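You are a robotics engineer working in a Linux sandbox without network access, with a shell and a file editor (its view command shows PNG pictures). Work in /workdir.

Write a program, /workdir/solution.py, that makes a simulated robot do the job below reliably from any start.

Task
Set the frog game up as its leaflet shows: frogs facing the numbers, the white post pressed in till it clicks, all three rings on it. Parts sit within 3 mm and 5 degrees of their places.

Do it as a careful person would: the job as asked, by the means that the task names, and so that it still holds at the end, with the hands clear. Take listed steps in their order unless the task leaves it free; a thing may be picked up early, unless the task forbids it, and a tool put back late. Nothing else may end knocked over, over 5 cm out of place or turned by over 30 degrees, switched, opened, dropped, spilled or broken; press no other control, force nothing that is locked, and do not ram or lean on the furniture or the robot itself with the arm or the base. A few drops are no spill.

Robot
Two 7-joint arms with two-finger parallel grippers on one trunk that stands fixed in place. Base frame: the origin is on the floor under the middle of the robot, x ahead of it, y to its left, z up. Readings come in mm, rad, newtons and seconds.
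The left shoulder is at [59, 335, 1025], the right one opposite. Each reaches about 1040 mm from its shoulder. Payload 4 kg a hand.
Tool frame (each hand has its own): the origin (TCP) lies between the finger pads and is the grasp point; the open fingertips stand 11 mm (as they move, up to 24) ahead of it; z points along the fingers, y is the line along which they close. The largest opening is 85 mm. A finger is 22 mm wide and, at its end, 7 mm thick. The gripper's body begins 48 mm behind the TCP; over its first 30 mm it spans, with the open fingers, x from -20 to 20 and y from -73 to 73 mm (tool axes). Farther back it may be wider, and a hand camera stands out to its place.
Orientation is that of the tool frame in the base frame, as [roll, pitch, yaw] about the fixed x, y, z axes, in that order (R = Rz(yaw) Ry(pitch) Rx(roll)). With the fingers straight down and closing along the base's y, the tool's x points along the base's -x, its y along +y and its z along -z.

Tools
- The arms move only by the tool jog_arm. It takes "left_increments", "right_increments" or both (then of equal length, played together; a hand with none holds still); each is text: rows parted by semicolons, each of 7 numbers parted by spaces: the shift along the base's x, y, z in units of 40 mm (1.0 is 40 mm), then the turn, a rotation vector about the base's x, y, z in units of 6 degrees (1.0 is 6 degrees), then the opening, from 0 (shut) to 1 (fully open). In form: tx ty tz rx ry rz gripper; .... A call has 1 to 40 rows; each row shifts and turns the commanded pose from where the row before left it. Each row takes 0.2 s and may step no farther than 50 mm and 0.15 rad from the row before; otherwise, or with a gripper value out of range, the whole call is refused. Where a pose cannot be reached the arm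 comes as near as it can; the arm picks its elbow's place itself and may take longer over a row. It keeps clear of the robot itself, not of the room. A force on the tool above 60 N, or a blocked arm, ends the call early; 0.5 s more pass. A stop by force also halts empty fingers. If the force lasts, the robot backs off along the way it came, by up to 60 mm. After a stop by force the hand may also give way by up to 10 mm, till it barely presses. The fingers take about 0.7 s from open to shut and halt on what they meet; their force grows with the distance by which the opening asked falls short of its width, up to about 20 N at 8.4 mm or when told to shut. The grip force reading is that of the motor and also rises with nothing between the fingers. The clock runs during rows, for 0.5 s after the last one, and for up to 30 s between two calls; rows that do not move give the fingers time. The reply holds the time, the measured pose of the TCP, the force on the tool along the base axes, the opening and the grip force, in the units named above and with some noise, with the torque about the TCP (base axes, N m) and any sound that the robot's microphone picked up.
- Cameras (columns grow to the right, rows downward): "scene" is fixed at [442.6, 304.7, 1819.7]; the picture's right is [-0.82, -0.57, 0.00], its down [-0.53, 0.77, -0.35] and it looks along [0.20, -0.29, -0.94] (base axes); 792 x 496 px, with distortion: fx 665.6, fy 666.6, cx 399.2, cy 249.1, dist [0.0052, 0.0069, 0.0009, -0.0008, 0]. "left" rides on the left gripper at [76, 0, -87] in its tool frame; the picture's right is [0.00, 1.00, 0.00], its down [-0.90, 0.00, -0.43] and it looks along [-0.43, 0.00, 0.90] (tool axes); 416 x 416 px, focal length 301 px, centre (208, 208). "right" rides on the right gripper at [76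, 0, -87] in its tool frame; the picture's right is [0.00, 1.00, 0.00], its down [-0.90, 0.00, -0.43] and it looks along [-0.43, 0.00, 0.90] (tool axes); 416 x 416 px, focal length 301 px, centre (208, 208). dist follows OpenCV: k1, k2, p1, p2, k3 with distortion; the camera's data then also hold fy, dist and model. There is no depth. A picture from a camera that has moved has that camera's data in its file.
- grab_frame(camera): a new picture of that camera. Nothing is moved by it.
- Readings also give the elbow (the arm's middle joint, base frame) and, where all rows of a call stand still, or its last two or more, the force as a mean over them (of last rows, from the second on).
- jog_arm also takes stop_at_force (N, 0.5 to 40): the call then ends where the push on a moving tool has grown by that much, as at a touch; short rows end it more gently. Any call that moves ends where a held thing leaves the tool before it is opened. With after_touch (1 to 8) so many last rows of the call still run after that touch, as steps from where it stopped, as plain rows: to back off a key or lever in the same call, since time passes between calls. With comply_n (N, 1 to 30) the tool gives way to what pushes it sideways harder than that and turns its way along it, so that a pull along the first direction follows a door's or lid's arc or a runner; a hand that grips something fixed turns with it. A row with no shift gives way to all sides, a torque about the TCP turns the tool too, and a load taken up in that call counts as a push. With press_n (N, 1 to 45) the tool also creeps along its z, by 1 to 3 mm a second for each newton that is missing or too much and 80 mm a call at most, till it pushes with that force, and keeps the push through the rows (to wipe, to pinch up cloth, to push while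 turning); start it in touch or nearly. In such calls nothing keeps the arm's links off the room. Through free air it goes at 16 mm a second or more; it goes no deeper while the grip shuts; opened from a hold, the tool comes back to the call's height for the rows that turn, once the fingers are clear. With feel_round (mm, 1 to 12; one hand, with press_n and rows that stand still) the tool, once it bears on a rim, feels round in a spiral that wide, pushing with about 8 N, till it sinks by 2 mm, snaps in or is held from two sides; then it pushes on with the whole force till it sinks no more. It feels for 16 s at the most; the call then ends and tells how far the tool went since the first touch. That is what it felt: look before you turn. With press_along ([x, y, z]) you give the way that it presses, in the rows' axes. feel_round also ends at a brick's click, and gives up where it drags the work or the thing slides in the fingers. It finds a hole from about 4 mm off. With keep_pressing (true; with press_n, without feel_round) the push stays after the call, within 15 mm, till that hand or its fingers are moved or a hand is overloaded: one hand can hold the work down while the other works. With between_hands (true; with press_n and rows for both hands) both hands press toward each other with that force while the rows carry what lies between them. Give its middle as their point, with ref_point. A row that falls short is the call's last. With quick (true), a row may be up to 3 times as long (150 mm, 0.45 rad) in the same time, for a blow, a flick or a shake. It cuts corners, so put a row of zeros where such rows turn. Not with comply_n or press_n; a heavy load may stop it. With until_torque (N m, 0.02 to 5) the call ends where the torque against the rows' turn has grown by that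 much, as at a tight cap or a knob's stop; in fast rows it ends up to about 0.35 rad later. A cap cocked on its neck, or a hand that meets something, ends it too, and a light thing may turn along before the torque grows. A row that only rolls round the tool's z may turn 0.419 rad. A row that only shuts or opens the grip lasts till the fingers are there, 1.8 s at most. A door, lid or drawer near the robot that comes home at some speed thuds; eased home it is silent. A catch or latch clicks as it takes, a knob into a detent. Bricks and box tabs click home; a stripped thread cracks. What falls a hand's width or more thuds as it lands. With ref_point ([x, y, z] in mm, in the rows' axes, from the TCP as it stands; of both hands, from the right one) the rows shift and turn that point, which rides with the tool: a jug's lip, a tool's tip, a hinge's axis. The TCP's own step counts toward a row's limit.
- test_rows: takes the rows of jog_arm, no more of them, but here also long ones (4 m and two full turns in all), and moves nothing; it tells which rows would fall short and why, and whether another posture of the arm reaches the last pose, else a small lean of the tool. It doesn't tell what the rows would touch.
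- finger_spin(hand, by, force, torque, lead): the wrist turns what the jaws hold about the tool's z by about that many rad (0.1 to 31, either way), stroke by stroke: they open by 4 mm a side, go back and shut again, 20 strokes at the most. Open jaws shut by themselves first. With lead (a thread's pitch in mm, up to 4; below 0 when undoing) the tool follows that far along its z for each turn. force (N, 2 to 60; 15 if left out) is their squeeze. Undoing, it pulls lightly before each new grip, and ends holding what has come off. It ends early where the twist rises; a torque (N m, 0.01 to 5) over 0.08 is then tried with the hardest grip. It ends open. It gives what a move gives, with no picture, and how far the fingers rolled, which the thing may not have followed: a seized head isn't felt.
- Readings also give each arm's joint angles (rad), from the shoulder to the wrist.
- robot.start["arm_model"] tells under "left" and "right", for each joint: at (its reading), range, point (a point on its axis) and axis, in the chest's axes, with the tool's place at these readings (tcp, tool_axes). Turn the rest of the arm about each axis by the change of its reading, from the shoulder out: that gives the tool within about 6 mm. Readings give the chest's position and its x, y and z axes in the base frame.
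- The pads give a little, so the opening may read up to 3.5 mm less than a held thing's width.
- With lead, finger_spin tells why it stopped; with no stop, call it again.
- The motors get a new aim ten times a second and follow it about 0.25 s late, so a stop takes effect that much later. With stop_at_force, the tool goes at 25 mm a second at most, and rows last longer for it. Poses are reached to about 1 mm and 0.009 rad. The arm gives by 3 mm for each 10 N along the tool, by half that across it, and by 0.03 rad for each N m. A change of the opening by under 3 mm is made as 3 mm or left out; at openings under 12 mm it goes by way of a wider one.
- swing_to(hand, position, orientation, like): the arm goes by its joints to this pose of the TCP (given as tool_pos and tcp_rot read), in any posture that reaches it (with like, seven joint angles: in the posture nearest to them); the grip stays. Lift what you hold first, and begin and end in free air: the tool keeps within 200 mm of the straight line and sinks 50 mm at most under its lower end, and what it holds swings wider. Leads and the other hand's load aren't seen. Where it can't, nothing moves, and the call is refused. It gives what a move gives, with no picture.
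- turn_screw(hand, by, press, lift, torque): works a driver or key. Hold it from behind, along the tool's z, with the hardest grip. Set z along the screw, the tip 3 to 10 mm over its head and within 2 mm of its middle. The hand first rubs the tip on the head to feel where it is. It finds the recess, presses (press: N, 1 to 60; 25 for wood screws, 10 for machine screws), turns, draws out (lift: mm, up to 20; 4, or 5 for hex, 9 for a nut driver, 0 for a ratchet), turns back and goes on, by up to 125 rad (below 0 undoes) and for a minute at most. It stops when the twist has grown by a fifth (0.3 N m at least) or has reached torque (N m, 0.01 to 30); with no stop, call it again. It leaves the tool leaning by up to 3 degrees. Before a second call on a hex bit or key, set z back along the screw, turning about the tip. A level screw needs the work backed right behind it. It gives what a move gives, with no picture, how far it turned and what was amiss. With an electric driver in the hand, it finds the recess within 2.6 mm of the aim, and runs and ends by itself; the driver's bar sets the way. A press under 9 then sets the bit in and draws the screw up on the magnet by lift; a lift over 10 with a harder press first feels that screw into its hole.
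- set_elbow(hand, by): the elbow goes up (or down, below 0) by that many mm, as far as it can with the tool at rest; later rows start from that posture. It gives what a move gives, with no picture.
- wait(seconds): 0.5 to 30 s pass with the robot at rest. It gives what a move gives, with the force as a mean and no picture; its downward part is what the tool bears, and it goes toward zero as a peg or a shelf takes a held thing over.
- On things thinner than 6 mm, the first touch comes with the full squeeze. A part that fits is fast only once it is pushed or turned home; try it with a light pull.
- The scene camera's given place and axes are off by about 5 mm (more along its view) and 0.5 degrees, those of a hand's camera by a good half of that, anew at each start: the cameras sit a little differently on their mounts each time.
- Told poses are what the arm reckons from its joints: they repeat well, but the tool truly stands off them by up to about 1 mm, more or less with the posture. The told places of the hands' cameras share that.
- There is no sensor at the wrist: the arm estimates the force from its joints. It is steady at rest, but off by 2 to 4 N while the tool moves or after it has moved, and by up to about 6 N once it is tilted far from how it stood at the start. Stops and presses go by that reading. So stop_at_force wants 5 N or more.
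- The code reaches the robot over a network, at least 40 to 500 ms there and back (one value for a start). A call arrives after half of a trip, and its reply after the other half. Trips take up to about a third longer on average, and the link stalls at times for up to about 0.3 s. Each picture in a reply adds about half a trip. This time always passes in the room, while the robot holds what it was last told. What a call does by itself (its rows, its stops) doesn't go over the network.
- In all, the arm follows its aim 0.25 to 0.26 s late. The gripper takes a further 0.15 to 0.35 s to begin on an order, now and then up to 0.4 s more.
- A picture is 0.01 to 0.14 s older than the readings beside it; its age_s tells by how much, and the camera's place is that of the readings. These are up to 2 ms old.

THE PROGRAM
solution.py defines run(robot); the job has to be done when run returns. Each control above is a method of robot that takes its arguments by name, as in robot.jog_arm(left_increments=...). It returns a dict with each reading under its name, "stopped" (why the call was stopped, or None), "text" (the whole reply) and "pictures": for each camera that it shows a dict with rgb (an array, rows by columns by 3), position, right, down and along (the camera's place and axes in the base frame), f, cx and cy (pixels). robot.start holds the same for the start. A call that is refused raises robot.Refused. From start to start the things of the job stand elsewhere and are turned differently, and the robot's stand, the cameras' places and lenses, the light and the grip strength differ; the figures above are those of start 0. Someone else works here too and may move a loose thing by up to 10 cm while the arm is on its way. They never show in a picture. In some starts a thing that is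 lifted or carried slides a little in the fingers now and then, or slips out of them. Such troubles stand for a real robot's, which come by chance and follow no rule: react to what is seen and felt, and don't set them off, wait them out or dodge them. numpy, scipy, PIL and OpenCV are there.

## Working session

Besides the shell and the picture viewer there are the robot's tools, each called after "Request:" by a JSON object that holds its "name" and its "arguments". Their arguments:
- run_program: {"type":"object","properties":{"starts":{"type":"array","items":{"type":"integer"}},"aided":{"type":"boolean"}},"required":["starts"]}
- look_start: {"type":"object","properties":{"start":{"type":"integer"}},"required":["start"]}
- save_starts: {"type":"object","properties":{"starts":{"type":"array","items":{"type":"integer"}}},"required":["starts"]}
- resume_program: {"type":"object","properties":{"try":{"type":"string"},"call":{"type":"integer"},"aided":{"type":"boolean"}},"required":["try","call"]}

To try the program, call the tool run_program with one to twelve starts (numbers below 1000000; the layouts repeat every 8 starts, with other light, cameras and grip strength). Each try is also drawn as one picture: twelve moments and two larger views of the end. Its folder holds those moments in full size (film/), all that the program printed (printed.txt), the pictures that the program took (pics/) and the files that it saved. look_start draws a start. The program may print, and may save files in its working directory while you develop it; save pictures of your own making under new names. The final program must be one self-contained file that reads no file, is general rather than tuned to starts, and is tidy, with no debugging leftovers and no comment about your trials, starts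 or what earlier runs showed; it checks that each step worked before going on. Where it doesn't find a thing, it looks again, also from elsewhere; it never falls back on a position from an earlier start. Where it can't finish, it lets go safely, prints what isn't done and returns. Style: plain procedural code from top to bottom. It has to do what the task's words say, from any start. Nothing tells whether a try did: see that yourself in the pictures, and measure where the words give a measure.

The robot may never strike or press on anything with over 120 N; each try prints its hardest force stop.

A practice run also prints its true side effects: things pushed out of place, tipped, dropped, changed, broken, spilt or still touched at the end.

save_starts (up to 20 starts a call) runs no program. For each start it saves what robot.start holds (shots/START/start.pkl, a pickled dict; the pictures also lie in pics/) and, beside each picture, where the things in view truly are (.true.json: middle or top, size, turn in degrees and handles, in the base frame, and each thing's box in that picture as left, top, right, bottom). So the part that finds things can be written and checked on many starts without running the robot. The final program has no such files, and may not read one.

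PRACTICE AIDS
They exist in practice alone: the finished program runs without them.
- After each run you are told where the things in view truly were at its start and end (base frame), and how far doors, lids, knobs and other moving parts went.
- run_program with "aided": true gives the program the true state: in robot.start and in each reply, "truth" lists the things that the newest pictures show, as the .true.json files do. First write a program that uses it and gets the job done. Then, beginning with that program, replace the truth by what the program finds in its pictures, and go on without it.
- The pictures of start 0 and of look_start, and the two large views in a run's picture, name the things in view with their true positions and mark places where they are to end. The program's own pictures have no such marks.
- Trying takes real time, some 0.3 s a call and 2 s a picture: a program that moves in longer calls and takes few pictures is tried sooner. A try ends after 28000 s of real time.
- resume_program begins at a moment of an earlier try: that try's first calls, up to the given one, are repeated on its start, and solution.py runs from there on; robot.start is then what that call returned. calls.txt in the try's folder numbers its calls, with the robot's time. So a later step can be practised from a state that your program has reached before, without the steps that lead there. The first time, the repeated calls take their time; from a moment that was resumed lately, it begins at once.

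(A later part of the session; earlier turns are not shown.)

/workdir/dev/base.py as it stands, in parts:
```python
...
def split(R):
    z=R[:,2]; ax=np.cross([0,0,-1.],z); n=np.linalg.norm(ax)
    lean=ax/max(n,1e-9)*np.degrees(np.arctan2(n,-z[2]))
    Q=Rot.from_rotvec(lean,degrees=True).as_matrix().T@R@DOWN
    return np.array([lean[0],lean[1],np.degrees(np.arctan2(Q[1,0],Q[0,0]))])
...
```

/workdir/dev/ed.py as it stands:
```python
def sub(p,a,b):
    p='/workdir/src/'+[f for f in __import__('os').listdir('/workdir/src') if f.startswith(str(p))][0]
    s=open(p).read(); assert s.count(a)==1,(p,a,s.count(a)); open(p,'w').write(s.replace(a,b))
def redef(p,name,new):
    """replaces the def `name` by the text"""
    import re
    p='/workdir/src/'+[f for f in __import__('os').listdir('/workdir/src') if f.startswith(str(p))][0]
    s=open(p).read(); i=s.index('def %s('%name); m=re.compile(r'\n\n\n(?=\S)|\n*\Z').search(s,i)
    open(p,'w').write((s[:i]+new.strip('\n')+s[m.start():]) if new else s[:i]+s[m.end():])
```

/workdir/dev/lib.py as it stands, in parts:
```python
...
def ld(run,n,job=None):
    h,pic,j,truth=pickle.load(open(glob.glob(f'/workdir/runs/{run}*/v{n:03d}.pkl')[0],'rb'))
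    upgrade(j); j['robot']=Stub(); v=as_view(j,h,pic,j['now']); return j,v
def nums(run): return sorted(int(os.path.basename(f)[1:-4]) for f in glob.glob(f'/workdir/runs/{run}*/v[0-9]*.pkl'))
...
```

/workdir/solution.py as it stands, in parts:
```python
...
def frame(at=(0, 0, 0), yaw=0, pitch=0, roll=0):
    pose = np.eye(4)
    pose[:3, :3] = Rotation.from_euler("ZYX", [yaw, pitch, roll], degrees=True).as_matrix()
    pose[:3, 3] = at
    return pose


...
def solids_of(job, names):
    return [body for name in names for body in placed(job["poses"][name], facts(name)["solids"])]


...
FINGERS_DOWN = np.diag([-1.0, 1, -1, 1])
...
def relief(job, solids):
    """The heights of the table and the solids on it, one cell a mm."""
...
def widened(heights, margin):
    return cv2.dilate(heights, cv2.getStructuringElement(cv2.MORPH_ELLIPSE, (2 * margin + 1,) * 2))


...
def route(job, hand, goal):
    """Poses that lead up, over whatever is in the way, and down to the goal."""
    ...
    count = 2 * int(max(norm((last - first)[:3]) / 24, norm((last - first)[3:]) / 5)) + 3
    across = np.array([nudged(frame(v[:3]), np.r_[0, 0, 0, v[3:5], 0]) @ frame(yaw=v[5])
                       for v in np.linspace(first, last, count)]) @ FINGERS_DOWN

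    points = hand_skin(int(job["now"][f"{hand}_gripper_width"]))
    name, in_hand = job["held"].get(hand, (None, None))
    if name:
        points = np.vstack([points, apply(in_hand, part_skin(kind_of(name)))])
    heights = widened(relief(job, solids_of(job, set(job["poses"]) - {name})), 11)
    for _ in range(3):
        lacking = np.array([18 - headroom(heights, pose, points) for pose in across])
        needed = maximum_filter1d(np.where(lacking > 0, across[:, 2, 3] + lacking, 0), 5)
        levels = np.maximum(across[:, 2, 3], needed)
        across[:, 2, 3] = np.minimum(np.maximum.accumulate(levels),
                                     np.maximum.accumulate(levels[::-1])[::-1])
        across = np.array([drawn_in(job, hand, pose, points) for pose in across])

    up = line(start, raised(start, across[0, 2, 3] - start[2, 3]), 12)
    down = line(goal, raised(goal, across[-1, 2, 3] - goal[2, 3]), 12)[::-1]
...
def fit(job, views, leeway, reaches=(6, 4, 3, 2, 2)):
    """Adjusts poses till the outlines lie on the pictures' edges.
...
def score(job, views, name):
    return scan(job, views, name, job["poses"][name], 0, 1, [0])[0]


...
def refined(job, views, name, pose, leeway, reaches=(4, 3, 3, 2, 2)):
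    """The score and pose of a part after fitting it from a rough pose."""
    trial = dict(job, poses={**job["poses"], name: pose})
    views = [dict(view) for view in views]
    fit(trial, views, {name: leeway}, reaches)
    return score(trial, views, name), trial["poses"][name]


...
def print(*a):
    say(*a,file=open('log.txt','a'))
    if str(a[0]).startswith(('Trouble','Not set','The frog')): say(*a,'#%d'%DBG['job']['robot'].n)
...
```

```bash
cd /workdir; ls runs/037_start62 | grep -v pkl; cut -c1-330 runs/037_start62/log.txt | grep -v " held \|odd posture\|swing\|off seat\|fit " | head -70
```

```text
calls.txt
film
film.png
log.txt
pics
printed.txt
solution.py
  NOT SITTING blue board 1 0.07 #416
  #416 forget blue board 1 (698.1 -129.5 793.6 | 85.8 0.1 0.1)
  NOT SITTING big frog 0.24 #416
  #416 forget big frog (736.3 -32.0 804.4 | -4.2 0.1 -0.1)
  NOT SITTING bridge 1 0.20 #416
  #416 forget bridge 1 (673.0 33.8 795.4 | 175.8 -0.1 0.1)
  NOT SITTING bridge 2 0.01 #416
  #416 forget bridge 2 (664.0 -87.9 795.6 | 175.8 -0.1 0.1)
  NOT SITTING blue board 2 0.41 #416
  #416 forget blue board 2 (712.7 70.0 793.2 | 85.8 0.1 0.1)
  NOT SITTING red board 0.17 #416
  #416 forget red board (780.2 -35.2 793.3 | -4.2 0.1 -0.1)
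  #422 identify big frog [779. -38. 836.] -> no 0.36
  #430 identify big frog [778. -32. 836.] -> no 0.37
  NOT SITTING big frog 0.20 #437
  #437 identify big frog [743.  -9. 836.] -> no 0.44
  #445 identify big frog [666. -89. 836.] -> no 0.23
  #452 identify big frog [ 743. -127.  836.] -> no 0.23
  NOT SITTING bridge 1 0.09 #459
  #459 identify bridge 1 [673.  33. 825.] -> (679.0 33.3 812.5 | -98.9 89.9 84.3) tilt 90 score 0.64 
  NOT SITTING bridge 2 -0.01 #468
  #468 identify bridge 2 [668. -89. 825.] -> (667.1 -89.7 804.8 | 174.8 0.0 0.0) tilt 0 score 0.57 
  #476 identify red board [819. -26. 799.] -> no 0.36
  #483 identify red board [740. -68. 863.] -> (782.5 -37.8 804.3 | -5.2 0.0 -0.0) tilt 0 score 0.69 
  #491 identify blue board 1 [ 694. -182.  786.] -> (695.2 -219.2 754.6 | 81.4 55.5 -18.8) tilt 58 score 0.84 
  NOT SITTING blue board 2 0.38 #497
  #497 identify blue board 2 [732.  69. 850.] -> no 0.73
  NOT SITTING blue board 2 0.41 #505
  #505 identify blue board 2 [731.  69. 850.] -> no 0.76
  NOT SITTING post -0.21 #521
  #521 forget post (605.9 -114.6 794.4 | -34.2 0.0 -0.1)
  NOT SITTING small frog 1 0.18 #521
  #521 forget small frog 1 (744.7 25.6 804.4 | -4.2 0.1 -0.1)
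  #528 identify small frog 1 [741.  26. 827.] -> (744.7 25.6 804.4 | -4.2 0.1 -0.1) tilt 0 score 0.49 SEATED
  NOT SITTING big frog 0.16 #536
  #536 identify big frog [738. -31. 836.] -> (742.3 -31.1 811.8 | -4.5 16.2 -0.1) tilt 16 score 0.60 
  NOT SITTING blue board 2 0.42 #544
  #544 identify blue board 2 [732.  68. 850.] -> no 0.75
  #550 identify blue board 2 [680.   9. 850.] -> no 0.27
  NOT SITTING blue board 2 0.36 #556
  #556 identify blue board 2 [730.  69. 850.] -> no 0.74
  #564 identify post [488. -90. 768.] -> no 0.00
  #572 identify post [603.  32. 832.] -> no 0.25
  #580 identify post [660.  68. 832.] -> no 0.00
  #588 identify post [712.  55. 832.] -> no 0.00
  #596 identify post [714.  78. 832.] -> no 0.00
  NOT SITTING blue board 2 0.41 #616
  #616 identify blue board 2 [731.  68. 850.] -> no 0.76
  #622 identify blue board 2 [700.  12. 850.] -> no 0.40
  NOT SITTING blue board 2 0.36 #628
  #628 identify blue board 2 [731.  69. 850.] -> no 0.74
  NOT SITTING post -0.03 #636
  #636 identify post [ 606. -115.  832.] -> no 0.23
  #646 identify post [ 669. -376.  775.] -> (669.1 -375.6 747.7 | 166.0 -0.0 0.0) tilt 0 score 0.42 
survey #646 box 690 -28 804 -4; holder 746 -330 740 -32; bridge 1 679 34 813 -99; bridge 2 667 -90 805 175; red board 783 -38 804 -5; blue board 1 695 -219 754 81; big frog 742 -31 812 -5; post 669 -376 748 166 MISSING ['blue board 2']
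== big frog right cost 12.7 w46 lean 19>35 TABLE (731.3 180.7 740.4 | 30.0 0.0 0.0) t 2171.3 call 646
    #654 jog_a [] [-2.8, -2.4, 1.0] 46.8 heard: thud | stops so far: 1, the hardest at 60 N | stopped in row 24 (right hand): the force on the tool passed its limit at 60 N (the readings are from after the stop)
Trouble: the right hand did not get through (stopped in row 24 (right hand): the force on the tool passed its limit at 60 N (the readings are from after the stop); the commanded pose is now the measured one).
  #663 forget box (690.4 -28.3 804.4 | -4.2 0.0 0.0)
  #663 forget blue board 1 (695.5 -219.3 754.1 | 81.4 55.5 -18.8)
  #663 forget bridge 1 (678.8 34.0 812.8 | -99.4 89.9 83.5)
  #663 forget bridge 2 (667.1 -89.7 805.0 | 174.9 0.0 0.0)
  #663 forget red board (783.1 -37.9 804.3 | -5.2 0.0 -0.0)
  #669 identify bridge 1 [655.  21. 825.] -> no 0.23
  #677 identify bridge 1 [726. -26. 825.] -> (724.2 -26.5 795.3 | 18.0 0.0 -0.0) tilt 0 score 0.57 SEATED
  #685 identify bridge 2 [675. -32. 825.] -> no 0.21
  #693 identify bridge 2 [750. -55. 825.] -> no 0.18
  #700 identify bridge 2 [ 719. -241.  761.] -> no 0.36
  #708 identify bridge 2 [643.  63. 825.] -> no 0.20
  #716 identify bridge 2 [800.  95. 825.] -> no 0.16
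```

View /workdir/runs/037_start62/film.png

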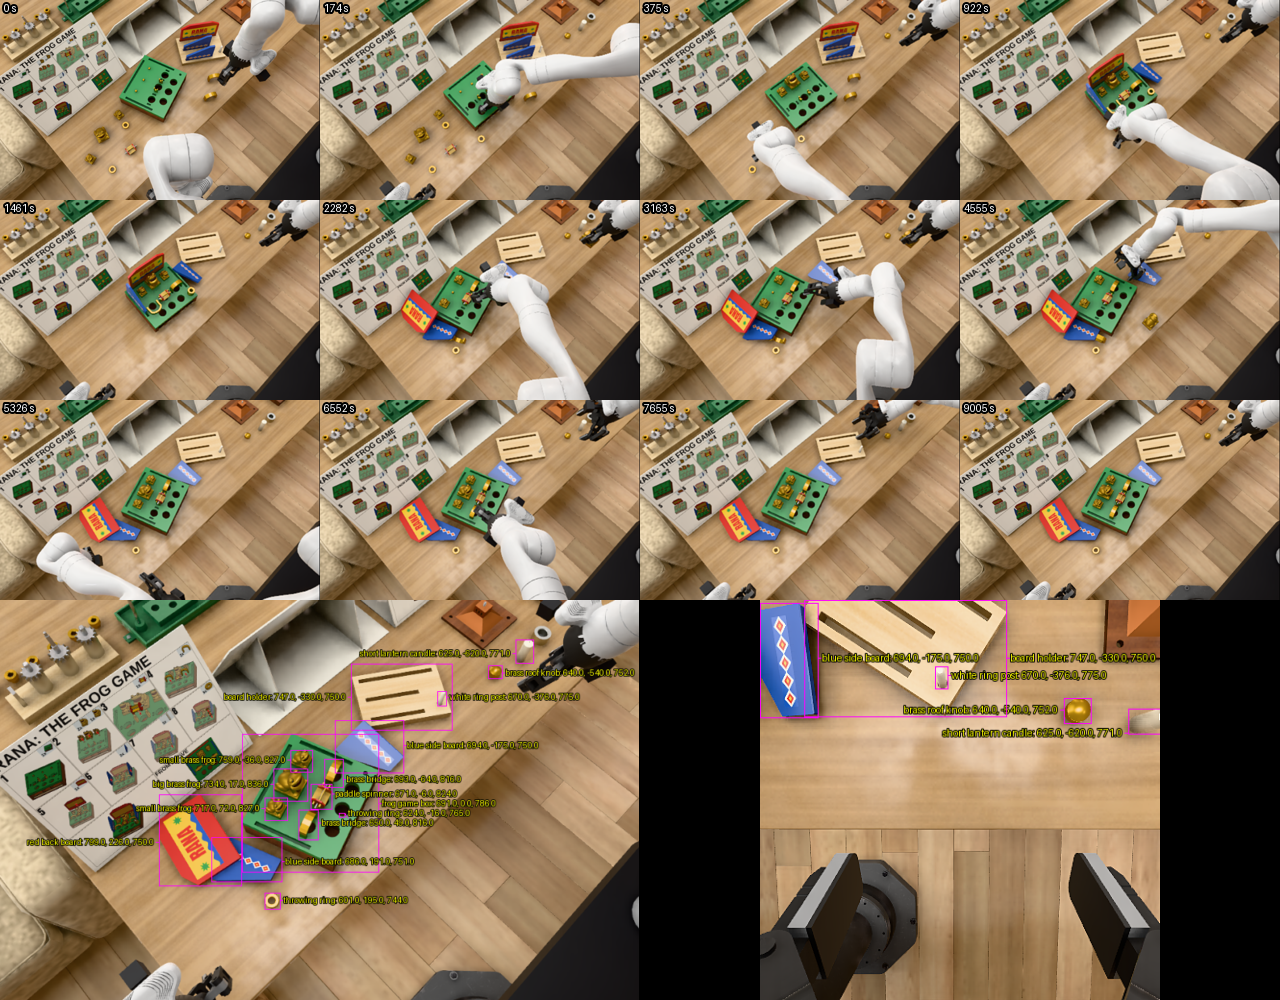

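```bash
cd /workdir; cat > /tmp/e.py <<'E'
exec(open('/workdir/dev/ed.py').read())
sub(30,'''    heights = widened(relief(job, solids_of(job, set(job["poses"]) - {name})), 11)
    for _ in range(3):
''','''    known = dict(poses={**job["last seen"], **job["poses"]})  # what is lost may be there still
    heights = widened(relief(job, solids_of(known, set(known["poses"]) - {name})), 11)
    for _ in range(3):
''')
sub(50,'''    trial = dict(job, poses={**job["poses"], name: pose})
    views = [dict(view) for view in views]
    fit(trial, views, {name: leeway}, reaches)
    return score(trial, views, name), trial["poses"][name]''','''    guess = dict(job, poses={**job["poses"], name: pose})
    views = [dict(view) for view in views]
    fit(guess, views, {name: leeway}, reaches)
    return score(guess, views, name), guess["poses"][name]''')
E
python /tmp/e.py; python - <<'E'
exec(open('/workdir/dev/lib.py').read())
# the route after a slip, and the route of the collision, with lost things as obstacles
for run,n in (('035_start64',60),('035_start64',62),('037_start62',648)):
    n=min(m for m in nums(run) if m>=n)
    j,v=ld(run,n); h=v['hand']
    goal=frame((700,200,830),180,20)@FINGERS_DOWN
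    lost=sorted(set(j['last seen'])-set(j['poses']))
    a=route(j,h,goal); b=route(dict(j,**{'last seen':{}}),h,goal)
    print(run,n,h,lost,'top z with %.0f, without %.0f'%(max(p[2,3] for p in a),max(p[2,3] for p in b)),len(a),len(b))
E
cp -r src bak/src_038; cat src/*.py > solution.py; python -c "
import ast;s=open('solution.py').read();ast.parse(s);print(len(s.split('\n')),[i for i,l in enumerate(s.split('\n')) if len(l)>100])"; grep -n "open(\|pickle\|truth" solution.py
```

```text
035_start64 60 left ['small frog 1'] top z with 1017, without 1017 19 19
035_start64 62 left ['small frog 1'] top z with 1021, without 1021 18 18
037_start62 648 right ['blue board 2'] top z with 924, without 918 19 18
2045 []
```

Request:
{"name": "run_program", "arguments": {"starts": [75,76,77,78,79,80,81,82,83,84,85,86]}}

```text
start 75: the program ran to its end; ended at 1152 s after 426 calls; force stops 0; side effects: none; picture: runs/038_start75/film.png
truly, at the start (base frame, mm): frog game box middle [740.0, -11.0, 786.0], turned -95.0 degrees; red back board middle [722.0, -279.0, 804.0], turned -80.0 degrees; blue side board middle [667.0, -268.0, 791.0], turned -80.0 degrees; brass bridge middle [539.0, -203.0, 761.0], turned -115.0 degrees; blue side board middle [616.0, -277.0, 791.0], turned -80.0 degrees; brass bridge middle [542.0, -357.0, 761.0], turned -96.0 degrees; big brass frog middle [720.0, 248.0, 772.0], turned -52.0 degrees; small brass frog middle [783.0, 371.0, 763.0], turned -76.0 degrees; small brass frog middle [703.0, 155.0, 763.0], turned -112.0 degrees; paddle spinner middle [550.0, 237.0, 755.0], turned -79.0 degrees; throwing ring middle [678.0, 358.0, 744.0], turned -97.0 degrees; throwing ring middle [547.0, 172.0, 744.0], turned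 -84.0 degrees; throwing ring middle [581.0, 88.0, 744.0], turned -52.0 degrees; white ring post middle [645.0, -374.0, 775.0], turned -80.0 degrees; board holder middle [671.0, -288.0, 750.0], turned -80.0 degrees
truly, at the end (base frame, mm): frog game box middle [699.0, -24.0, 786.0], turned -105.0 degrees; red back board middle [787.0, -47.0, 852.0], turned -105.0 degrees; blue side board middle [741.0, 68.0, 839.0], turned -15.0 degrees; brass bridge middle [664.0, -78.0, 816.0], turned -105.0 degrees; blue side board middle [689.0, -125.0, 839.0], turned -15.0 degrees; brass bridge middle [695.0, 40.0, 816.0], turned -105.0 degrees; big brass frog middle [744.0, -36.0, 836.0], turned -105.0 degrees; small brass frog middle [733.0, -93.0, 827.0], turned -104.0 degrees; small brass frog middle [763.0, 19.0, 827.0], turned -105.0 degrees; paddle spinner middle [679.0, -19.0, 824.0], turned -105.0 degrees; throwing ring middle [601.0, -94.0, 808.0], turned -97.0 degrees; throwing ring middle [602.0, -95.0, 826.0], turned -73.0 degrees; throwing ring middle [602.0, -96.0, 817.0], turned -45.0 degrees; white ring post middle [601.0, -94.0, 822.0], turned -78.0 degrees; brass roof knob middle [640.0, -540.0, 752.0], turned -90.0 degrees; board holder middle [671.0, -288.0, 750.0], turned -80.0 degrees
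Trouble: the ring 3 slipped out of the fingers.
The frog game is set up.

start 76: the program ran to its end; ended at 1197 s after 426 calls; force stops 0; side effects: none; picture: runs/038_start76/film.png
truly, at the start (base frame, mm): frog game box middle [737.0, -10.0, 786.0], turned -89.0 degrees; red back board middle [747.0, -277.0, 804.0], turned -105.0 degrees; blue side board middle [702.0, -244.0, 791.0], turned -105.0 degrees; brass bridge middle [559.0, -220.0, 761.0], turned -71.0 degrees; blue side board middle [652.0, -231.0, 791.0], turned -105.0 degrees; brass bridge middle [537.0, -330.0, 761.0], turned -111.0 degrees; big brass frog middle [720.0, 247.0, 772.0], turned -103.0 degrees; small brass frog middle [776.0, 374.0, 763.0], turned -102.0 degrees; small brass frog middle [710.0, 172.0, 763.0], turned -94.0 degrees; paddle spinner middle [602.0, 208.0, 755.0], turned -82.0 degrees; throwing ring middle [621.0, 346.0, 744.0], turned -107.0 degrees; throwing ring middle [617.0, 272.0, 744.0], turned -103.0 degrees; throwing ring middle [525.0, 80.0, 744.0], turned -96.0 degrees; white ring post middle [637.0, -330.0, 775.0], turned -105.0 degrees; board holder middle [696.0, -264.0, 750.0], turned -105.0 degrees
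truly, at the end (base frame, mm): frog game box middle [693.0, -24.0, 786.0], turned -104.0 degrees; red back board middle [782.0, -46.0, 852.0], turned -104.0 degrees; blue side board middle [685.0, -124.0, 839.0], turned -14.0 degrees; brass bridge middle [658.0, -77.0, 816.0], turned -104.0 degrees; blue side board middle [734.0, 70.0, 839.0], turned -14.0 degrees; brass bridge middle [689.0, 41.0, 816.0], turned -105.0 degrees; big brass frog middle [738.0, -35.0, 836.0], turned -105.0 degrees; small brass frog middle [728.0, -93.0, 827.0], turned -104.0 degrees; small brass frog middle [757.0, 20.0, 827.0], turned -104.0 degrees; paddle spinner middle [673.0, -19.0, 824.0], turned -104.0 degrees; throwing ring middle [598.0, -94.0, 808.0], turned -105.0 degrees; throwing ring middle [596.0, -93.0, 817.0], turned -96.0 degrees; throwing ring middle [596.0, -95.0, 826.0], turned -108.0 degrees; white ring post middle [596.0, -94.0, 822.0], turned -112.0 degrees; brass roof knob middle [640.0, -540.0, 752.0], turned -90.0 degrees; short lantern candle middle [625.0, -620.0, 771.0], turned -90.0 degrees
Trouble: the spinner slipped out of the fingers.
The frog game is set up.

start 77: the program ran to its end; ended at 959 s after 395 calls; force stops 0; side effects: none; picture: runs/038_start77/film.png
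truly, at the start (base frame, mm): frog game box middle [745.0, -21.0, 786.0], turned -73.0 degrees; red back board middle [764.0, -278.0, 804.0], turned -67.0 degrees; blue side board middle [708.0, -280.0, 791.0], turned -67.0 degrees; brass bridge middle [569.0, -227.0, 761.0], turned -93.0 degrees; blue side board middle [660.0, -300.0, 791.0], turned -67.0 degrees; brass bridge middle [526.0, -309.0, 761.0], turned -103.0 degrees; big brass frog middle [747.0, 260.0, 772.0], turned -70.0 degrees; small brass frog middle [727.0, 367.0, 763.0], turned -78.0 degrees; small brass frog middle [738.0, 163.0, 763.0], turned -61.0 degrees; paddle spinner middle [662.0, 223.0, 755.0], turned -80.0 degrees; throwing ring middle [671.0, 386.0, 744.0], turned -74.0 degrees; throwing ring middle [646.0, 292.0, 744.0], turned -109.0 degrees; throwing ring middle [549.0, 170.0, 744.0], turned -69.0 degrees; white ring post middle [710.0, -388.0, 775.0], turned -67.0 degrees
truly, at the end (base frame, mm): frog game box middle [702.0, -37.0, 786.0], turned -79.0 degrees; red back board middle [792.0, -20.0, 852.0], turned -79.0 degrees; blue side board middle [699.0, 64.0, 839.0], turned 11.0 degrees; brass bridge middle [670.0, 19.0, 816.0], turned -79.0 degrees; blue side board middle [738.0, -132.0, 839.0], turned 11.0 degrees; brass bridge middle [694.0, -101.0, 816.0], turned -79.0 degrees; big brass frog middle [748.0, -28.0, 836.0], turned -79.0 degrees; small brass frog middle [741.0, 29.0, 827.0], turned -79.0 degrees; small brass frog middle [763.0, -85.0, 827.0], turned -79.0 degrees; paddle spinner middle [682.0, -42.0, 824.0], turned -79.0 degrees; throwing ring middle [645.0, -142.0, 808.0], turned -69.0 degrees; throwing ring middle [646.0, -143.0, 817.0], turned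 -99.0 degrees; throwing ring middle [645.0, -142.0, 826.0], turned -107.0 degrees; white ring post middle [645.0, -142.0, 822.0], turned -62.0 degrees; brass roof knob middle [640.0, -540.0, 752.0], turned -90.0 degrees; board holder middle [716.0, -298.0, 750.0], turned -67.0 degrees
The frog game is set up.

start 78: the program ran to its end; ended at 1177 s after 456 calls; force stops 0; side effects: none; picture: runs/038_start78/film.png
truly, at the start (base frame, mm): frog game box middle [739.0, -33.0, 786.0], turned -70.0 degrees; red back board middle [791.0, -358.0, 804.0], turned -123.0 degrees; blue side board middle [758.0, -313.0, 791.0], turned -123.0 degrees; brass bridge middle [551.0, -183.0, 761.0], turned -114.0 degrees; blue side board middle [714.0, -285.0, 791.0], turned -123.0 degrees; brass bridge middle [600.0, -260.0, 761.0], turned -123.0 degrees; big brass frog middle [741.0, 254.0, 772.0], turned -104.0 degrees; small brass frog middle [696.0, 344.0, 763.0], turned -72.0 degrees; small brass frog middle [758.0, 148.0, 763.0], turned -87.0 degrees; paddle spinner middle [615.0, 208.0, 755.0], turned -98.0 degrees; throwing ring middle [608.0, 309.0, 744.0], turned -68.0 degrees; throwing ring middle [707.0, 157.0, 744.0], turned -77.0 degrees; throwing ring middle [565.0, 91.0, 744.0], turned -114.0 degrees; white ring post middle [670.0, -376.0, 775.0], turned -123.0 degrees
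truly, at the end (base frame, mm): frog game box middle [695.0, -48.0, 786.0], turned -96.0 degrees; red back board middle [786.0, -56.0, 852.0], turned -96.0 degrees; blue side board middle [702.0, -149.0, 839.0], turned -6.0 degrees; brass bridge middle [668.0, -106.0, 816.0], turned -96.0 degrees; blue side board middle [721.0, 50.0, 839.0], turned -5.0 degrees; brass bridge middle [680.0, 15.0, 816.0], turned -96.0 degrees; big brass frog middle [741.0, -52.0, 836.0], turned -95.0 degrees; small brass frog middle [751.0, 5.0, 827.0], turned -95.0 degrees; small brass frog middle [739.0, -111.0, 827.0], turned -95.0 degrees; paddle spinner middle [674.0, -46.0, 824.0], turned -96.0 degrees; throwing ring middle [609.0, -133.0, 817.0], turned -69.0 degrees; throwing ring middle [610.0, -133.0, 808.0], turned 71.0 degrees; throwing ring middle [610.0, -133.0, 826.0], turned -136.0 degrees; white ring post middle [609.0, -132.0, 822.0], turned -127.0 degrees; brass roof knob middle [640.0, -540.0, 752.0], turned -90.0 degrees; short lantern candle middle [625.0, -620.0, 771.0], turned -90.0 degrees
Trouble: the ring 3 slipped out of the fingers.
The frog game is set up.

start 79: the program ran to its end; ended at 1257 s after 483 calls; force stops 0; side effects: none; picture: runs/038_start79/film.png
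truly, at the start (base frame, mm): frog game box middle [768.0, -8.0, 786.0], turned -91.0 degrees; red back board middle [768.0, -321.0, 804.0], turned -80.0 degrees; blue side board middle [713.0, -310.0, 791.0], turned -80.0 degrees; brass bridge middle [573.0, -211.0, 761.0], turned -121.0 degrees; blue side board middle [662.0, -319.0, 791.0], turned -80.0 degrees; brass bridge middle [547.0, -382.0, 761.0], turned -67.0 degrees; big brass frog middle [779.0, 273.0, 772.0], turned -78.0 degrees; small brass frog middle [716.0, 391.0, 763.0], turned -85.0 degrees; small brass frog middle [613.0, 47.0, 763.0], turned -62.0 degrees; paddle spinner middle [636.0, 202.0, 755.0], turned -70.0 degrees; throwing ring middle [652.0, 382.0, 744.0], turned -76.0 degrees; throwing ring middle [697.0, 245.0, 744.0], turned -55.0 degrees; throwing ring middle [555.0, 191.0, 744.0], turned -66.0 degrees; white ring post middle [691.0, -416.0, 775.0], turned -80.0 degrees
truly, at the end (base frame, mm): frog game box middle [735.0, -23.0, 786.0], turned -106.0 degrees; red back board middle [823.0, -48.0, 852.0], turned -106.0 degrees; blue side board middle [777.0, 69.0, 839.0], turned -16.0 degrees; brass bridge middle [732.0, 41.0, 816.0], turned -106.0 degrees; blue side board middle [723.0, -124.0, 839.0], turned -16.0 degrees; brass bridge middle [699.0, -76.0, 816.0], turned 74.0 degrees; big brass frog middle [779.0, -36.0, 836.0], turned -106.0 degrees; small brass frog middle [799.0, 19.0, 827.0], turned -106.0 degrees; small brass frog middle [768.0, -93.0, 827.0], turned -106.0 degrees; paddle spinner middle [715.0, -18.0, 824.0], turned -106.0 degrees; throwing ring middle [637.0, -91.0, 817.0], turned -89.0 degrees; throwing ring middle [636.0, -92.0, 808.0], turned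 -52.0 degrees; throwing ring middle [636.0, -92.0, 826.0], turned -60.0 degrees; white ring post middle [636.0, -91.0, 822.0], turned -82.0 degrees; brass roof knob middle [640.0, -540.0, 752.0], turned -90.0 degrees; board holder middle [717.0, -330.0, 750.0], turned -80.0 degrees
Trouble: the fingers missed the ring 2.
Trouble: the ring 3 slipped out of the fingers.
The frog game is set up.

start 80: the program ran to its end; ended at 1139 s after 433 calls; force stops 0; side effects: none; picture: runs/038_start80/film.png
truly, at the start (base frame, mm): frog game box middle [739.0, -10.0, 786.0], turned -85.0 degrees; red back board middle [719.0, -281.0, 804.0], turned -86.0 degrees; blue side board middle [666.0, -265.0, 791.0], turned -86.0 degrees; brass bridge middle [539.0, -161.0, 761.0], turned -116.0 degrees; blue side board middle [614.0, -269.0, 791.0], turned -86.0 degrees; brass bridge middle [673.0, -435.0, 761.0], turned -55.0 degrees; big brass frog middle [755.0, 268.0, 772.0], turned -59.0 degrees; small brass frog middle [746.0, 349.0, 763.0], turned -65.0 degrees; small brass frog middle [744.0, 158.0, 763.0], turned -100.0 degrees; paddle spinner middle [553.0, 141.0, 755.0], turned -110.0 degrees; throwing ring middle [686.0, 356.0, 744.0], turned -78.0 degrees; throwing ring middle [659.0, 258.0, 744.0], turned -94.0 degrees; throwing ring middle [589.0, 54.0, 744.0], turned -71.0 degrees; white ring post middle [633.0, -367.0, 775.0], turned -86.0 degrees; board holder middle [667.0, -285.0, 750.0], turned -86.0 degrees
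truly, at the end (base frame, mm): frog game box middle [708.0, -19.0, 786.0], turned -109.0 degrees; red back board middle [794.0, -49.0, 852.0], turned -109.0 degrees; blue side board middle [756.0, 70.0, 839.0], turned -19.0 degrees; brass bridge middle [668.0, -69.0, 816.0], turned -109.0 degrees; blue side board middle [690.0, -119.0, 839.0], turned -19.0 degrees; brass bridge middle [708.0, 46.0, 816.0], turned 70.0 degrees; big brass frog middle [751.0, -34.0, 836.0], turned -109.0 degrees; small brass frog middle [736.0, -91.0, 827.0], turned -109.0 degrees; small brass frog middle [775.0, 19.0, 827.0], turned -109.0 degrees; paddle spinner middle [688.0, -12.0, 824.0], turned -110.0 degrees; throwing ring middle [606.0, -81.0, 808.0], turned -85.0 degrees; throwing ring middle [606.0, -81.0, 817.0], turned -102.0 degrees; throwing ring middle [605.0, -81.0, 826.0], turned -77.0 degrees; white ring post middle [605.0, -80.0, 822.0], turned -85.0 degrees; brass roof knob middle [640.0, -540.0, 752.0], turned -90.0 degrees; board holder middle [668.0, -285.0, 750.0], turned -86.0 degrees
Trouble: the pictures don't agree on where the box is.
The frog game is set up.

start 81: the program ran to its end; ended at 952 s after 396 calls; force stops 0; side effects: none; picture: runs/038_start81/film.png
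truly, at the start (base frame, mm): frog game box middle [719.0, -15.0, 786.0], turned -69.0 degrees; red back board middle [745.0, -269.0, 804.0], turned -69.0 degrees; blue side board middle [690.0, -269.0, 791.0], turned -69.0 degrees; brass bridge middle [547.0, -154.0, 761.0], turned -99.0 degrees; blue side board middle [641.0, -288.0, 791.0], turned -69.0 degrees; brass bridge middle [545.0, -353.0, 761.0], turned -74.0 degrees; big brass frog middle [782.0, 205.0, 772.0], turned -90.0 degrees; small brass frog middle [764.0, 274.0, 763.0], turned -80.0 degrees; small brass frog middle [711.0, 158.0, 763.0], turned -99.0 degrees; paddle spinner middle [632.0, 358.0, 755.0], turned -100.0 degrees; throwing ring middle [710.0, 297.0, 744.0], turned -72.0 degrees; throwing ring middle [638.0, 274.0, 744.0], turned -128.0 degrees; throwing ring middle [563.0, 193.0, 744.0], turned -76.0 degrees; white ring post middle [688.0, -377.0, 775.0], turned -69.0 degrees; board holder middle [697.0, -288.0, 750.0], turned -69.0 degrees
truly, at the end (base frame, mm): frog game box middle [676.0, -14.0, 786.0], turned -84.0 degrees; red back board middle [766.0, -3.0, 852.0], turned -84.0 degrees; blue side board middle [681.0, 88.0, 839.0], turned 6.0 degrees; brass bridge middle [649.0, 45.0, 816.0], turned -83.0 degrees; blue side board middle [703.0, -111.0, 839.0], turned 6.0 degrees; brass bridge middle [662.0, -76.0, 816.0], turned -84.0 degrees; big brass frog middle [722.0, -8.0, 836.0], turned -84.0 degrees; small brass frog middle [733.0, -66.0, 827.0], turned -84.0 degrees; small brass frog middle [719.0, 50.0, 827.0], turned -84.0 degrees; paddle spinner middle [655.0, -17.0, 824.0], turned -84.0 degrees; throwing ring middle [611.0, -114.0, 808.0], turned -65.0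 degrees; throwing ring middle [610.0, -115.0, 817.0], turned -122.0 degrees; throwing ring middle [611.0, -115.0, 826.0], turned -87.0 degrees; white ring post middle [610.0, -113.0, 822.0], turned -61.0 degrees; brass roof knob middle [640.0, -540.0, 752.0], turned -90.0 degrees; board holder middle [697.0, -288.0, 750.0], turned -69.0 degrees
The frog game is set up.

start 82: the program ran to its end; ended at 1020 s after 398 calls; force stops 0; side effects: none; picture: runs/038_start82/film.png
truly, at the start (base frame, mm): frog game box middle [739.0, -3.0, 786.0], turned -83.0 degrees; red back board middle [763.0, -293.0, 804.0], turned -90.0 degrees; blue side board middle [711.0, -273.0, 791.0], turned -90.0 degrees; brass bridge middle [537.0, -134.0, 761.0], turned -73.0 degrees; blue side board middle [659.0, -274.0, 791.0], turned -90.0 degrees; brass bridge middle [584.0, -386.0, 761.0], turned -75.0 degrees; big brass frog middle [726.0, 239.0, 772.0], turned -91.0 degrees; small brass frog middle [766.0, 323.0, 763.0], turned -95.0 degrees; small brass frog middle [830.0, 187.0, 763.0], turned -65.0 degrees; paddle spinner middle [528.0, 221.0, 755.0], turned -91.0 degrees; throwing ring middle [592.0, 315.0, 744.0], turned -88.0 degrees; throwing ring middle [635.0, 267.0, 744.0], turned -82.0 degrees; throwing ring middle [603.0, 175.0, 744.0], turned -62.0 degrees; white ring post middle [671.0, -373.0, 775.0], turned -90.0 degrees
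truly, at the end (base frame, mm): frog game box middle [696.0, -1.0, 786.0], turned -108.0 degrees; red back board middle [782.0, -29.0, 852.0], turned -108.0 degrees; blue side board middle [680.0, -101.0, 839.0], turned -18.0 degrees; brass bridge middle [695.0, 64.0, 816.0], turned -108.0 degrees; blue side board middle [742.0, 89.0, 839.0], turned -18.0 degrees; brass bridge middle [657.0, -52.0, 816.0], turned -108.0 degrees; big brass frog middle [740.0, -15.0, 836.0], turned -108.0 degrees; small brass frog middle [726.0, -72.0, 827.0], turned -107.0 degrees; small brass frog middle [762.0, 39.0, 827.0], turned -108.0 degrees; paddle spinner middle [676.0, 5.0, 824.0], turned -108.0 degrees; throwing ring middle [595.0, -66.0, 826.0], turned -97.0 degrees; throwing ring middle [595.0, -66.0, 808.0], turned -84.0 degrees; throwing ring middle [596.0, -66.0, 817.0], turned -49.0 degrees; white ring post middle [594.0, -65.0, 822.0], turned -97.0 degrees; brass roof knob middle [640.0, -540.0, 752.0], turned -90.0 degrees; board holder middle [711.0, -293.0, 750.0], turned -90.0 degrees
The frog game is set up.

start 83: the program ran to its end; ended at 1064 s after 395 calls; force stops 0; side effects: none; picture: runs/038_start83/film.png
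truly, at the start (base frame, mm): frog game box middle [740.0, -11.0, 786.0], turned -95.0 degrees; red back board middle [722.0, -279.0, 804.0], turned -80.0 degrees; blue side board middle [667.0, -268.0, 791.0], turned -80.0 degrees; brass bridge middle [539.0, -203.0, 761.0], turned -115.0 degrees; blue side board middle [616.0, -277.0, 791.0], turned -80.0 degrees; brass bridge middle [542.0, -357.0, 761.0], turned -96.0 degrees; big brass frog middle [720.0, 248.0, 772.0], turned -52.0 degrees; small brass frog middle [783.0, 371.0, 763.0], turned -76.0 degrees; small brass frog middle [703.0, 155.0, 763.0], turned -112.0 degrees; paddle spinner middle [550.0, 237.0, 755.0], turned -79.0 degrees; throwing ring middle [678.0, 358.0, 744.0], turned -97.0 degrees; throwing ring middle [547.0, 172.0, 744.0], turned -84.0 degrees; throwing ring middle [581.0, 88.0, 744.0], turned -52.0 degrees; white ring post middle [645.0, -374.0, 775.0], turned -80.0 degrees; board holder middle [671.0, -288.0, 750.0], turned -80.0 degrees
truly, at the end (base frame, mm): frog game box middle [697.0, -26.0, 786.0], turned -105.0 degrees; red back board middle [785.0, -49.0, 852.0], turned -105.0 degrees; blue side board middle [739.0, 67.0, 839.0], turned -15.0 degrees; brass bridge middle [661.0, -79.0, 816.0], turned -105.0 degrees; blue side board middle [686.0, -126.0, 839.0], turned -15.0 degrees; brass bridge middle [693.0, 38.0, 816.0], turned -106.0 degrees; big brass frog middle [742.0, -38.0, 836.0], turned -105.0 degrees; small brass frog middle [730.0, -95.0, 827.0], turned -105.0 degrees; small brass frog middle [761.0, 17.0, 827.0], turned -106.0 degrees; paddle spinner middle [677.0, -20.0, 824.0], turned -105.0 degrees; throwing ring middle [599.0, -95.0, 808.0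], turned -101.0 degrees; throwing ring middle [599.0, -94.0, 826.0], turned -72.0 degrees; throwing ring middle [598.0, -95.0, 817.0], turned -49.0 degrees; white ring post middle [599.0, -94.0, 822.0], turned -76.0 degrees; brass roof knob middle [640.0, -540.0, 752.0], turned -90.0 degrees; board holder middle [670.0, -288.0, 750.0], turned -80.0 degrees
The frog game is set up.

start 84: the program ran to its end; ended at 1007 s after 397 calls; force stops 0; side effects: none; picture: runs/038_start84/film.png
truly, at the start (base frame, mm): frog game box middle [737.0, -10.0, 786.0], turned -89.0 degrees; red back board middle [747.0, -277.0, 804.0], turned -105.0 degrees; blue side board middle [702.0, -244.0, 791.0], turned -105.0 degrees; brass bridge middle [559.0, -220.0, 761.0], turned -71.0 degrees; blue side board middle [652.0, -231.0, 791.0], turned -105.0 degrees; brass bridge middle [537.0, -330.0, 761.0], turned -111.0 degrees; big brass frog middle [720.0, 247.0, 772.0], turned -103.0 degrees; small brass frog middle [776.0, 374.0, 763.0], turned -102.0 degrees; small brass frog middle [710.0, 172.0, 763.0], turned -94.0 degrees; paddle spinner middle [602.0, 208.0, 755.0], turned -82.0 degrees; throwing ring middle [621.0, 346.0, 744.0], turned -107.0 degrees; throwing ring middle [617.0, 272.0, 744.0], turned -103.0 degrees; throwing ring middle [525.0, 80.0, 744.0], turned -96.0 degrees; white ring post middle [637.0, -330.0, 775.0], turned -105.0 degrees
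truly, at the end (base frame, mm): frog game box middle [694.0, -24.0, 786.0], turned -104.0 degrees; red back board middle [783.0, -46.0, 852.0], turned -104.0 degrees; blue side board middle [686.0, -124.0, 839.0], turned -14.0 degrees; brass bridge middle [660.0, -78.0, 816.0], turned -104.0 degrees; blue side board middle [734.0, 70.0, 839.0], turned -14.0 degrees; brass bridge middle [689.0, 41.0, 816.0], turned -104.0 degrees; big brass frog middle [739.0, -35.0, 836.0], turned -104.0 degrees; small brass frog middle [729.0, -92.0, 827.0], turned -104.0 degrees; small brass frog middle [757.0, 20.0, 827.0], turned -104.0 degrees; paddle spinner middle [674.0, -19.0, 824.0], turned -104.0 degrees; throwing ring middle [599.0, -95.0, 808.0], turned -109.0 degrees; throwing ring middle [598.0, -95.0, 817.0], turned -107.0 degrees; throwing ring middle [599.0, -95.0, 826.0], turned -121.0 degrees; white ring post middle [598.0, -94.0, 822.0], turned -103.0 degrees; brass roof knob middle [640.0, -540.0, 752.0], turned -90.0 degrees; board holder middle [696.0, -264.0, 750.0], turned -106.0 degrees
The frog game is set up.

start 85: the program ran to its end; ended at 1357 s after 477 calls; force stops 0; side effects: none; picture: runs/038_start85/film.png
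truly, at the start (base frame, mm): frog game box middle [745.0, -21.0, 786.0], turned -73.0 degrees; red back board middle [764.0, -278.0, 804.0], turned -67.0 degrees; blue side board middle [708.0, -280.0, 791.0], turned -67.0 degrees; brass bridge middle [569.0, -227.0, 761.0], turned -93.0 degrees; blue side board middle [660.0, -300.0, 791.0], turned -67.0 degrees; brass bridge middle [526.0, -309.0, 761.0], turned -103.0 degrees; big brass frog middle [747.0, 260.0, 772.0], turned -70.0 degrees; small brass frog middle [727.0, 367.0, 763.0], turned -78.0 degrees; small brass frog middle [738.0, 163.0, 763.0], turned -61.0 degrees; paddle spinner middle [662.0, 223.0, 755.0], turned -80.0 degrees; throwing ring middle [671.0, 386.0, 744.0], turned -74.0 degrees; throwing ring middle [646.0, 292.0, 744.0], turned -109.0 degrees; throwing ring middle [549.0, 170.0, 744.0], turned -69.0 degrees; white ring post middle [710.0, -388.0, 775.0], turned -67.0 degrees
truly, at the end (base frame, mm): frog game box middle [701.0, -35.0, 786.0], turned -78.0 degrees; red back board middle [790.0, -16.0, 852.0], turned -78.0 degrees; blue side board middle [696.0, 67.0, 839.0], turned 12.0 degrees; brass bridge middle [668.0, 21.0, 816.0], turned -78.0 degrees; blue side board middle [738.0, -129.0, 839.0], turned 12.0 degrees; brass bridge middle [693.0, -98.0, 816.0], turned -78.0 degrees; big brass frog middle [746.0, -25.0, 836.0], turned -78.0 degrees; small brass frog middle [763.0, -81.0, 827.0], turned -78.0 degrees; small brass frog middle [738.0, 32.0, 827.0], turned -78.0 degrees; paddle spinner middle [681.0, -40.0, 824.0], turned -78.0 degrees; throwing ring middle [645.0, -142.0, 808.0], turned -81.0 degrees; throwing ring middle [645.0, -142.0, 817.0], turned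 -96.0 degrees; throwing ring middle [646.0, -141.0, 826.0], turned -97.0 degrees; white ring post middle [645.0, -141.0, 822.0], turned -74.0 degrees; brass roof knob middle [640.0, -540.0, 752.0], turned -90.0 degrees; board holder middle [716.0, -298.0, 750.0], turned -67.0 degrees
Trouble: the blue board 2 did not go into its seat.
Trouble: the blue board 2 did not go into its seat.
The frog game is set up.

start 86: the program ran to its end; ended at 988 s after 395 calls; force stops 0; side effects: none; picture: runs/038_start86/film.png
truly, at the start (base frame, mm): frog game box middle [739.0, -33.0, 786.0], turned -70.0 degrees; red back board middle [791.0, -358.0, 804.0], turned -123.0 degrees; blue side board middle [758.0, -313.0, 791.0], turned -123.0 degrees; brass bridge middle [551.0, -183.0, 761.0], turned -114.0 degrees; blue side board middle [714.0, -285.0, 791.0], turned -123.0 degrees; brass bridge middle [600.0, -260.0, 761.0], turned -123.0 degrees; big brass frog middle [741.0, 254.0, 772.0], turned -104.0 degrees; small brass frog middle [696.0, 344.0, 763.0], turned -72.0 degrees; small brass frog middle [758.0, 148.0, 763.0], turned -87.0 degrees; paddle spinner middle [615.0, 208.0, 755.0], turned -98.0 degrees; throwing ring middle [608.0, 309.0, 744.0], turned -68.0 degrees; throwing ring middle [707.0, 157.0, 744.0], turned -77.0 degrees; throwing ring middle [565.0, 91.0, 744.0], turned -114.0 degrees; white ring post middle [670.0, -376.0, 775.0], turned -123.0 degrees; board holder middle [747.0, -330.0, 750.0], turned -123.0 degrees
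truly, at the end (base frame, mm): frog game box middle [695.0, -47.0, 786.0], turned -95.0 degrees; red back board middle [785.0, -55.0, 852.0], turned -95.0 degrees; blue side board middle [702.0, -148.0, 839.0], turned -6.0 degrees; brass bridge middle [668.0, -106.0, 816.0], turned -95.0 degrees; blue side board middle [720.0, 51.0, 839.0], turned -5.0 degrees; brass bridge middle [680.0, 16.0, 816.0], turned -95.0 degrees; big brass frog middle [740.0, -51.0, 836.0], turned -95.0 degrees; small brass frog middle [750.0, 6.0, 827.0], turned -95.0 degrees; small brass frog middle [739.0, -110.0, 827.0], turned -96.0 degrees; paddle spinner middle [674.0, -46.0, 824.0], turned -95.0 degrees; throwing ring middle [611.0, -133.0, 817.0], turned -60.0 degrees; throwing ring middle [611.0, -133.0, 808.0], turned -74.0 degrees; throwing ring middle [610.0, -132.0, 826.0], turned -132.0 degrees; white ring post middle [609.0, -132.0, 822.0], turned -124.0 degrees; brass roof knob middle [640.0, -540.0, 752.0], turned -90.0 degrees; short lantern candle middle [625.0, -620.0, 771.0], turned -90.0 degrees
The frog game is set up.
```

```bash
cd /workdir; cat > dev/measure.py <<'E'
import numpy as np,sys
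# per line: start | box | red | blue | bridge | blue | bridge | big | small | small | spinner | ring x3 | post ; each x y z turn
SEATS=dict(red=[(91,0,852)],blue=[(16,100,839),(16,-100,839)],bridge=[(-21,61,816),(-21,-61,816)],big=[(46,0,836)],small=[(50,58,827),(50,-58,827)],spinner=[(-21,0,824)],ring=[(-77,-92,z) for z in(808,817,826)],post=[(-77,-92,822)])
ORDER='red blue bridge blue bridge big small small spinner ring ring ring post'.split()
TURN=dict(red=(0,360),blue=(90,360),bridge=(0,180),big=(0,360),small=(0,360),spinner=(0,180))
for l in sys.stdin:
    p=[np.array(x.split(),float) for x in l.split('|')]; b=p[1]; a=np.radians(b[3]+90); R=np.array([[np.cos(a),np.sin(a)],[-np.sin(a),np.cos(a)]])
    worst=(0,''); wt=0; used=set()
    for k,q in zip(ORDER,p[2:]):
        loc=np.r_[R@(q[:2]-b[:2]),q[2]]; d,i=min((np.linalg.norm(loc-s),i) for i,s in enumerate(SEATS[k])); used.add((k,i)); worst=max(worst,(d,k))
        if k in TURN: o,m=TURN[k]; wt=max(wt,abs((q[3]-b[3]-o+m/2)%m-m/2))
    print(int(p[0][0]),'seats filled',len(used),'worst %.1f mm (%s)'%worst,'worst turn %.0f'%wt)
E
python dev/measure.py <<'E'
75|699 -24 786 -105|787 -47 852 -105|741 68 839 -15|664 -78 816 -105|689 -125 839 -15|695 40 816 -105|744 -36 836 -105|733 -93 827 -104|763 19 827 -105|679 -19 824 -105|601 -94 808 0|602 -95 826 0|602 -96 817 0|601 -94 822 0
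76|693 -24 786 -104|782 -46 852 -104|685 -124 839 -14|658 -77 816 -104|734 70 839 -14|689 41 816 -105|738 -35 836 -105|728 -93 827 -104|757 20 827 -104|673 -19 824 -104|598 -94 808 0|596 -93 817 0|596 -95 826 0|596 -94 822 0
77|702 -37 786 -79|792 -20 852 -79|699 64 839 11|670 19 816 -79|738 -132 839 11|694 -101 816 -79|748 -28 836 -79|741 29 827 -79|763 -85 827 -79|682 -42 824 -79|645 -142 808 0|646 -143 817 0|645 -142 826 0|645 -142 822 0
78|695 -48 786 -96|786 -56 852 -96|702 -149 839 -6|668 -106 816 -96|721 50 839 -5|680 15 816 -96|741 -52 836 -95|751 5 827 -95|739 -111 827 -95|674 -46 824 -96|609 -133 817 0|610 -133 808 0|610 -133 826 0|609 -132 822 0
79|735 -23 786 -106|823 -48 852 -106|777 69 839 -16|732 41 816 -106|723 -124 839 -16|699 -76 816 74|779 -36 836 -106|799 19 827 -106|768 -93 827 -106|715 -18 824 -106|637 -91 817 0|636 -92 808 0|636 -92 826 0|636 -91 822 0
80|708 -19 786 -109|794 -49 852 -109|756 70 839 -19|668 -69 816 -109|690 -119 839 -19|708 46 816 70|751 -34 836 -109|736 -91 827 -109|775 19 827 -109|688 -12 824 -110|606 -81 808 0|606 -81 817 0|605 -81 826 0|605 -80 822 0
81|676 -14 786 -84|766 -3 852 -84|681 88 839 6|649 45 816 -83|703 -111 839 6|662 -76 816 -84|722 -8 836 -84|733 -66 827 -84|719 50 827 -84|655 -17 824 -84|611 -114 808 0|610 -115 817 0|611 -115 826 0|610 -113 822 0
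82|696 -1 786 -108|782 -29 852 -108|680 -101 839 -18|695 64 816 -108|742 89 839 -18|657 -52 816 -108|740 -15 836 -108|726 -72 827 -107|762 39 827 -108|676 5 824 -108|595 -66 826 0|595 -66 808 0|596 -66 817 0|594 -65 822 0
83|697 -26 786 -105|785 -49 852 -105|739 67 839 -15|661 -79 816 -105|686 -126 839 -15|693 38 816 -106|742 -38 836 -105|730 -95 827 -105|761 17 827 -106|677 -20 824 -105|599 -95 808 0|599 -94 826 0|598 -95 817 0|599 -94 822 0
84|694 -24 786 -104|783 -46 852 -104|686 -124 839 -14|660 -78 816 -104|734 70 839 -14|689 41 816 -104|739 -35 836 -104|729 -92 827 -104|757 20 827 -104|674 -19 824 -104|599 -95 808 0|598 -95 817 0|599 -95 826 0|598 -94 822 0
85|701 -35 786 -78|790 -16 852 -78|696 67 839 12|668 21 816 -78|738 -129 839 12|693 -98 816 -78|746 -25 836 -78|763 -81 827 -78|738 32 827 -78|681 -40 824 -78|645 -142 808 0|645 -142 817 0|646 -141 826 0|645 -141 822 0
86|695 -47 786 -95|785 -55 852 -95|702 -148 839 -6|668 -106 816 -95|720 51 839 -5|680 16 816 -95|740 -51 836 -95|750 6 827 -95|739 -110 827 -96|674 -46 824 -95|611 -133 817 0|611 -133 808 0|610 -132 826 0|609 -132 822 0
E
python - <<'E'
import glob,cv2,numpy as np
ims=[]
for s in range(75,87):
    f=sorted(glob.glob(f'/workdir/runs/038_start{s}/pics/*.png'))[-1]
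    ims.append(cv2.putText(cv2.imread(f),str(s),(5,22),0,.8,(255,0,255),2))
cv2.imwrite('/workdir/v/a.png',np.vstack([np.hstack(ims[i:i+4]) for i in (0,4,8)]))
E
ls runs/038_start85/pics | grep png | tr '\n' ' '
```

```text
75 seats filled 13 worst 3.3 mm (ring) worst turn 1
76 seats filled 13 worst 2.1 mm (ring) worst turn 1
77 seats filled 13 worst 2.3 mm (ring) worst turn 0
78 seats filled 13 worst 2.0 mm (ring) worst turn 1
79 seats filled 13 worst 1.8 mm (ring) worst turn 0
80 seats filled 13 worst 1.0 mm (small) worst turn 1
81 seats filled 13 worst 2.4 mm (ring) worst turn 1
82 seats filled 13 worst 2.1 mm (ring) worst turn 1
83 seats filled 13 worst 1.0 mm (ring) worst turn 1
84 seats filled 13 worst 2.0 mm (ring) worst turn 0
85 seats filled 13 worst 1.2 mm (ring) worst turn 0
86 seats filled 13 worst 1.3 mm (ring) worst turn 1
000_left.png 000_right.png 000_scene.png 004_left.png 007_left.png 013_left.png 016_right.png 020_right.png 023_right.png 028_left.png 033_left.png 035_left.png 042_right.png 045_right.png 050_right.png 053_right.png 059_right.png 061_right.png 064_right.png 067_left.png 079_left.png 080_right.png 083_left.png 084_right.png 090_left.png 091_right.png 094_left.png 095_right.png 099_left.png 108_left.png 109_right.png 113_left.png 114_right.png 122_left.png 123_right.png 126_left.png 127_right.png 131_left.png 140_left.png 141_right.png 144_left.png 145_right.png 151_left.png 152_right.png 155_left.png 156_right.png 160_left.png 169_left.png 170_right.png 173_left.png 174_right.png 179_left.png 180_right.png 184_left.png 185_right.png 188_right.png 198_right.png 199_left.png 203_right.png 204_left.png 209_right.png 210_left.png 213_right.png 214_left.png 219_right.png 228_right.png 229_left.png 232_right.png 233_left.png 238_right.png 239_left.png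 242_right.png 243_left.png 248_left.png 257_left.png 258_right.png 261_left.png 262_right.png 267_left.png 268_right.png 271_left.png 272_right.png 276_right.png 286_right.png 287_left.png 290_right.png 291_left.png 298_right.png 299_left.png 302_right.png 303_left.png 307_right.png 315_right.png 316_left.png 319_right.png 320_left.png 328_right.png 329_left.png 335_left.png 338_left.png 340_left.png 343_right.png 344_left.png 347_right.png 348_left.png 355_right.png 356_left.png 367_left.png 369_left.png 371_left.png 374_right.png 376_right.png 379_right.png 381_right.png 383_right.png 385_right.png 390_right.png 398_right.png 399_left.png 402_right.png 403_left.png 411_right.png 412_left.png 415_right.png 416_left.png 419_right.png 427_right.png 428_left.png 432_right.png 433_left.png 440_right.png 441_left.png 449_left.png 459_left.png 460_right.png 463_left.png 464_right.png 471_left.png 472_right.png 475_left.png 484_left.png 485_right.png 488_left.png 489_right.png 496_left.png 497_right.png 500_left.png 509_left.png 510_right.png 513_left.png 514_right.png 521_left.png 522_right.png 525_left.png 528_right.png 
```

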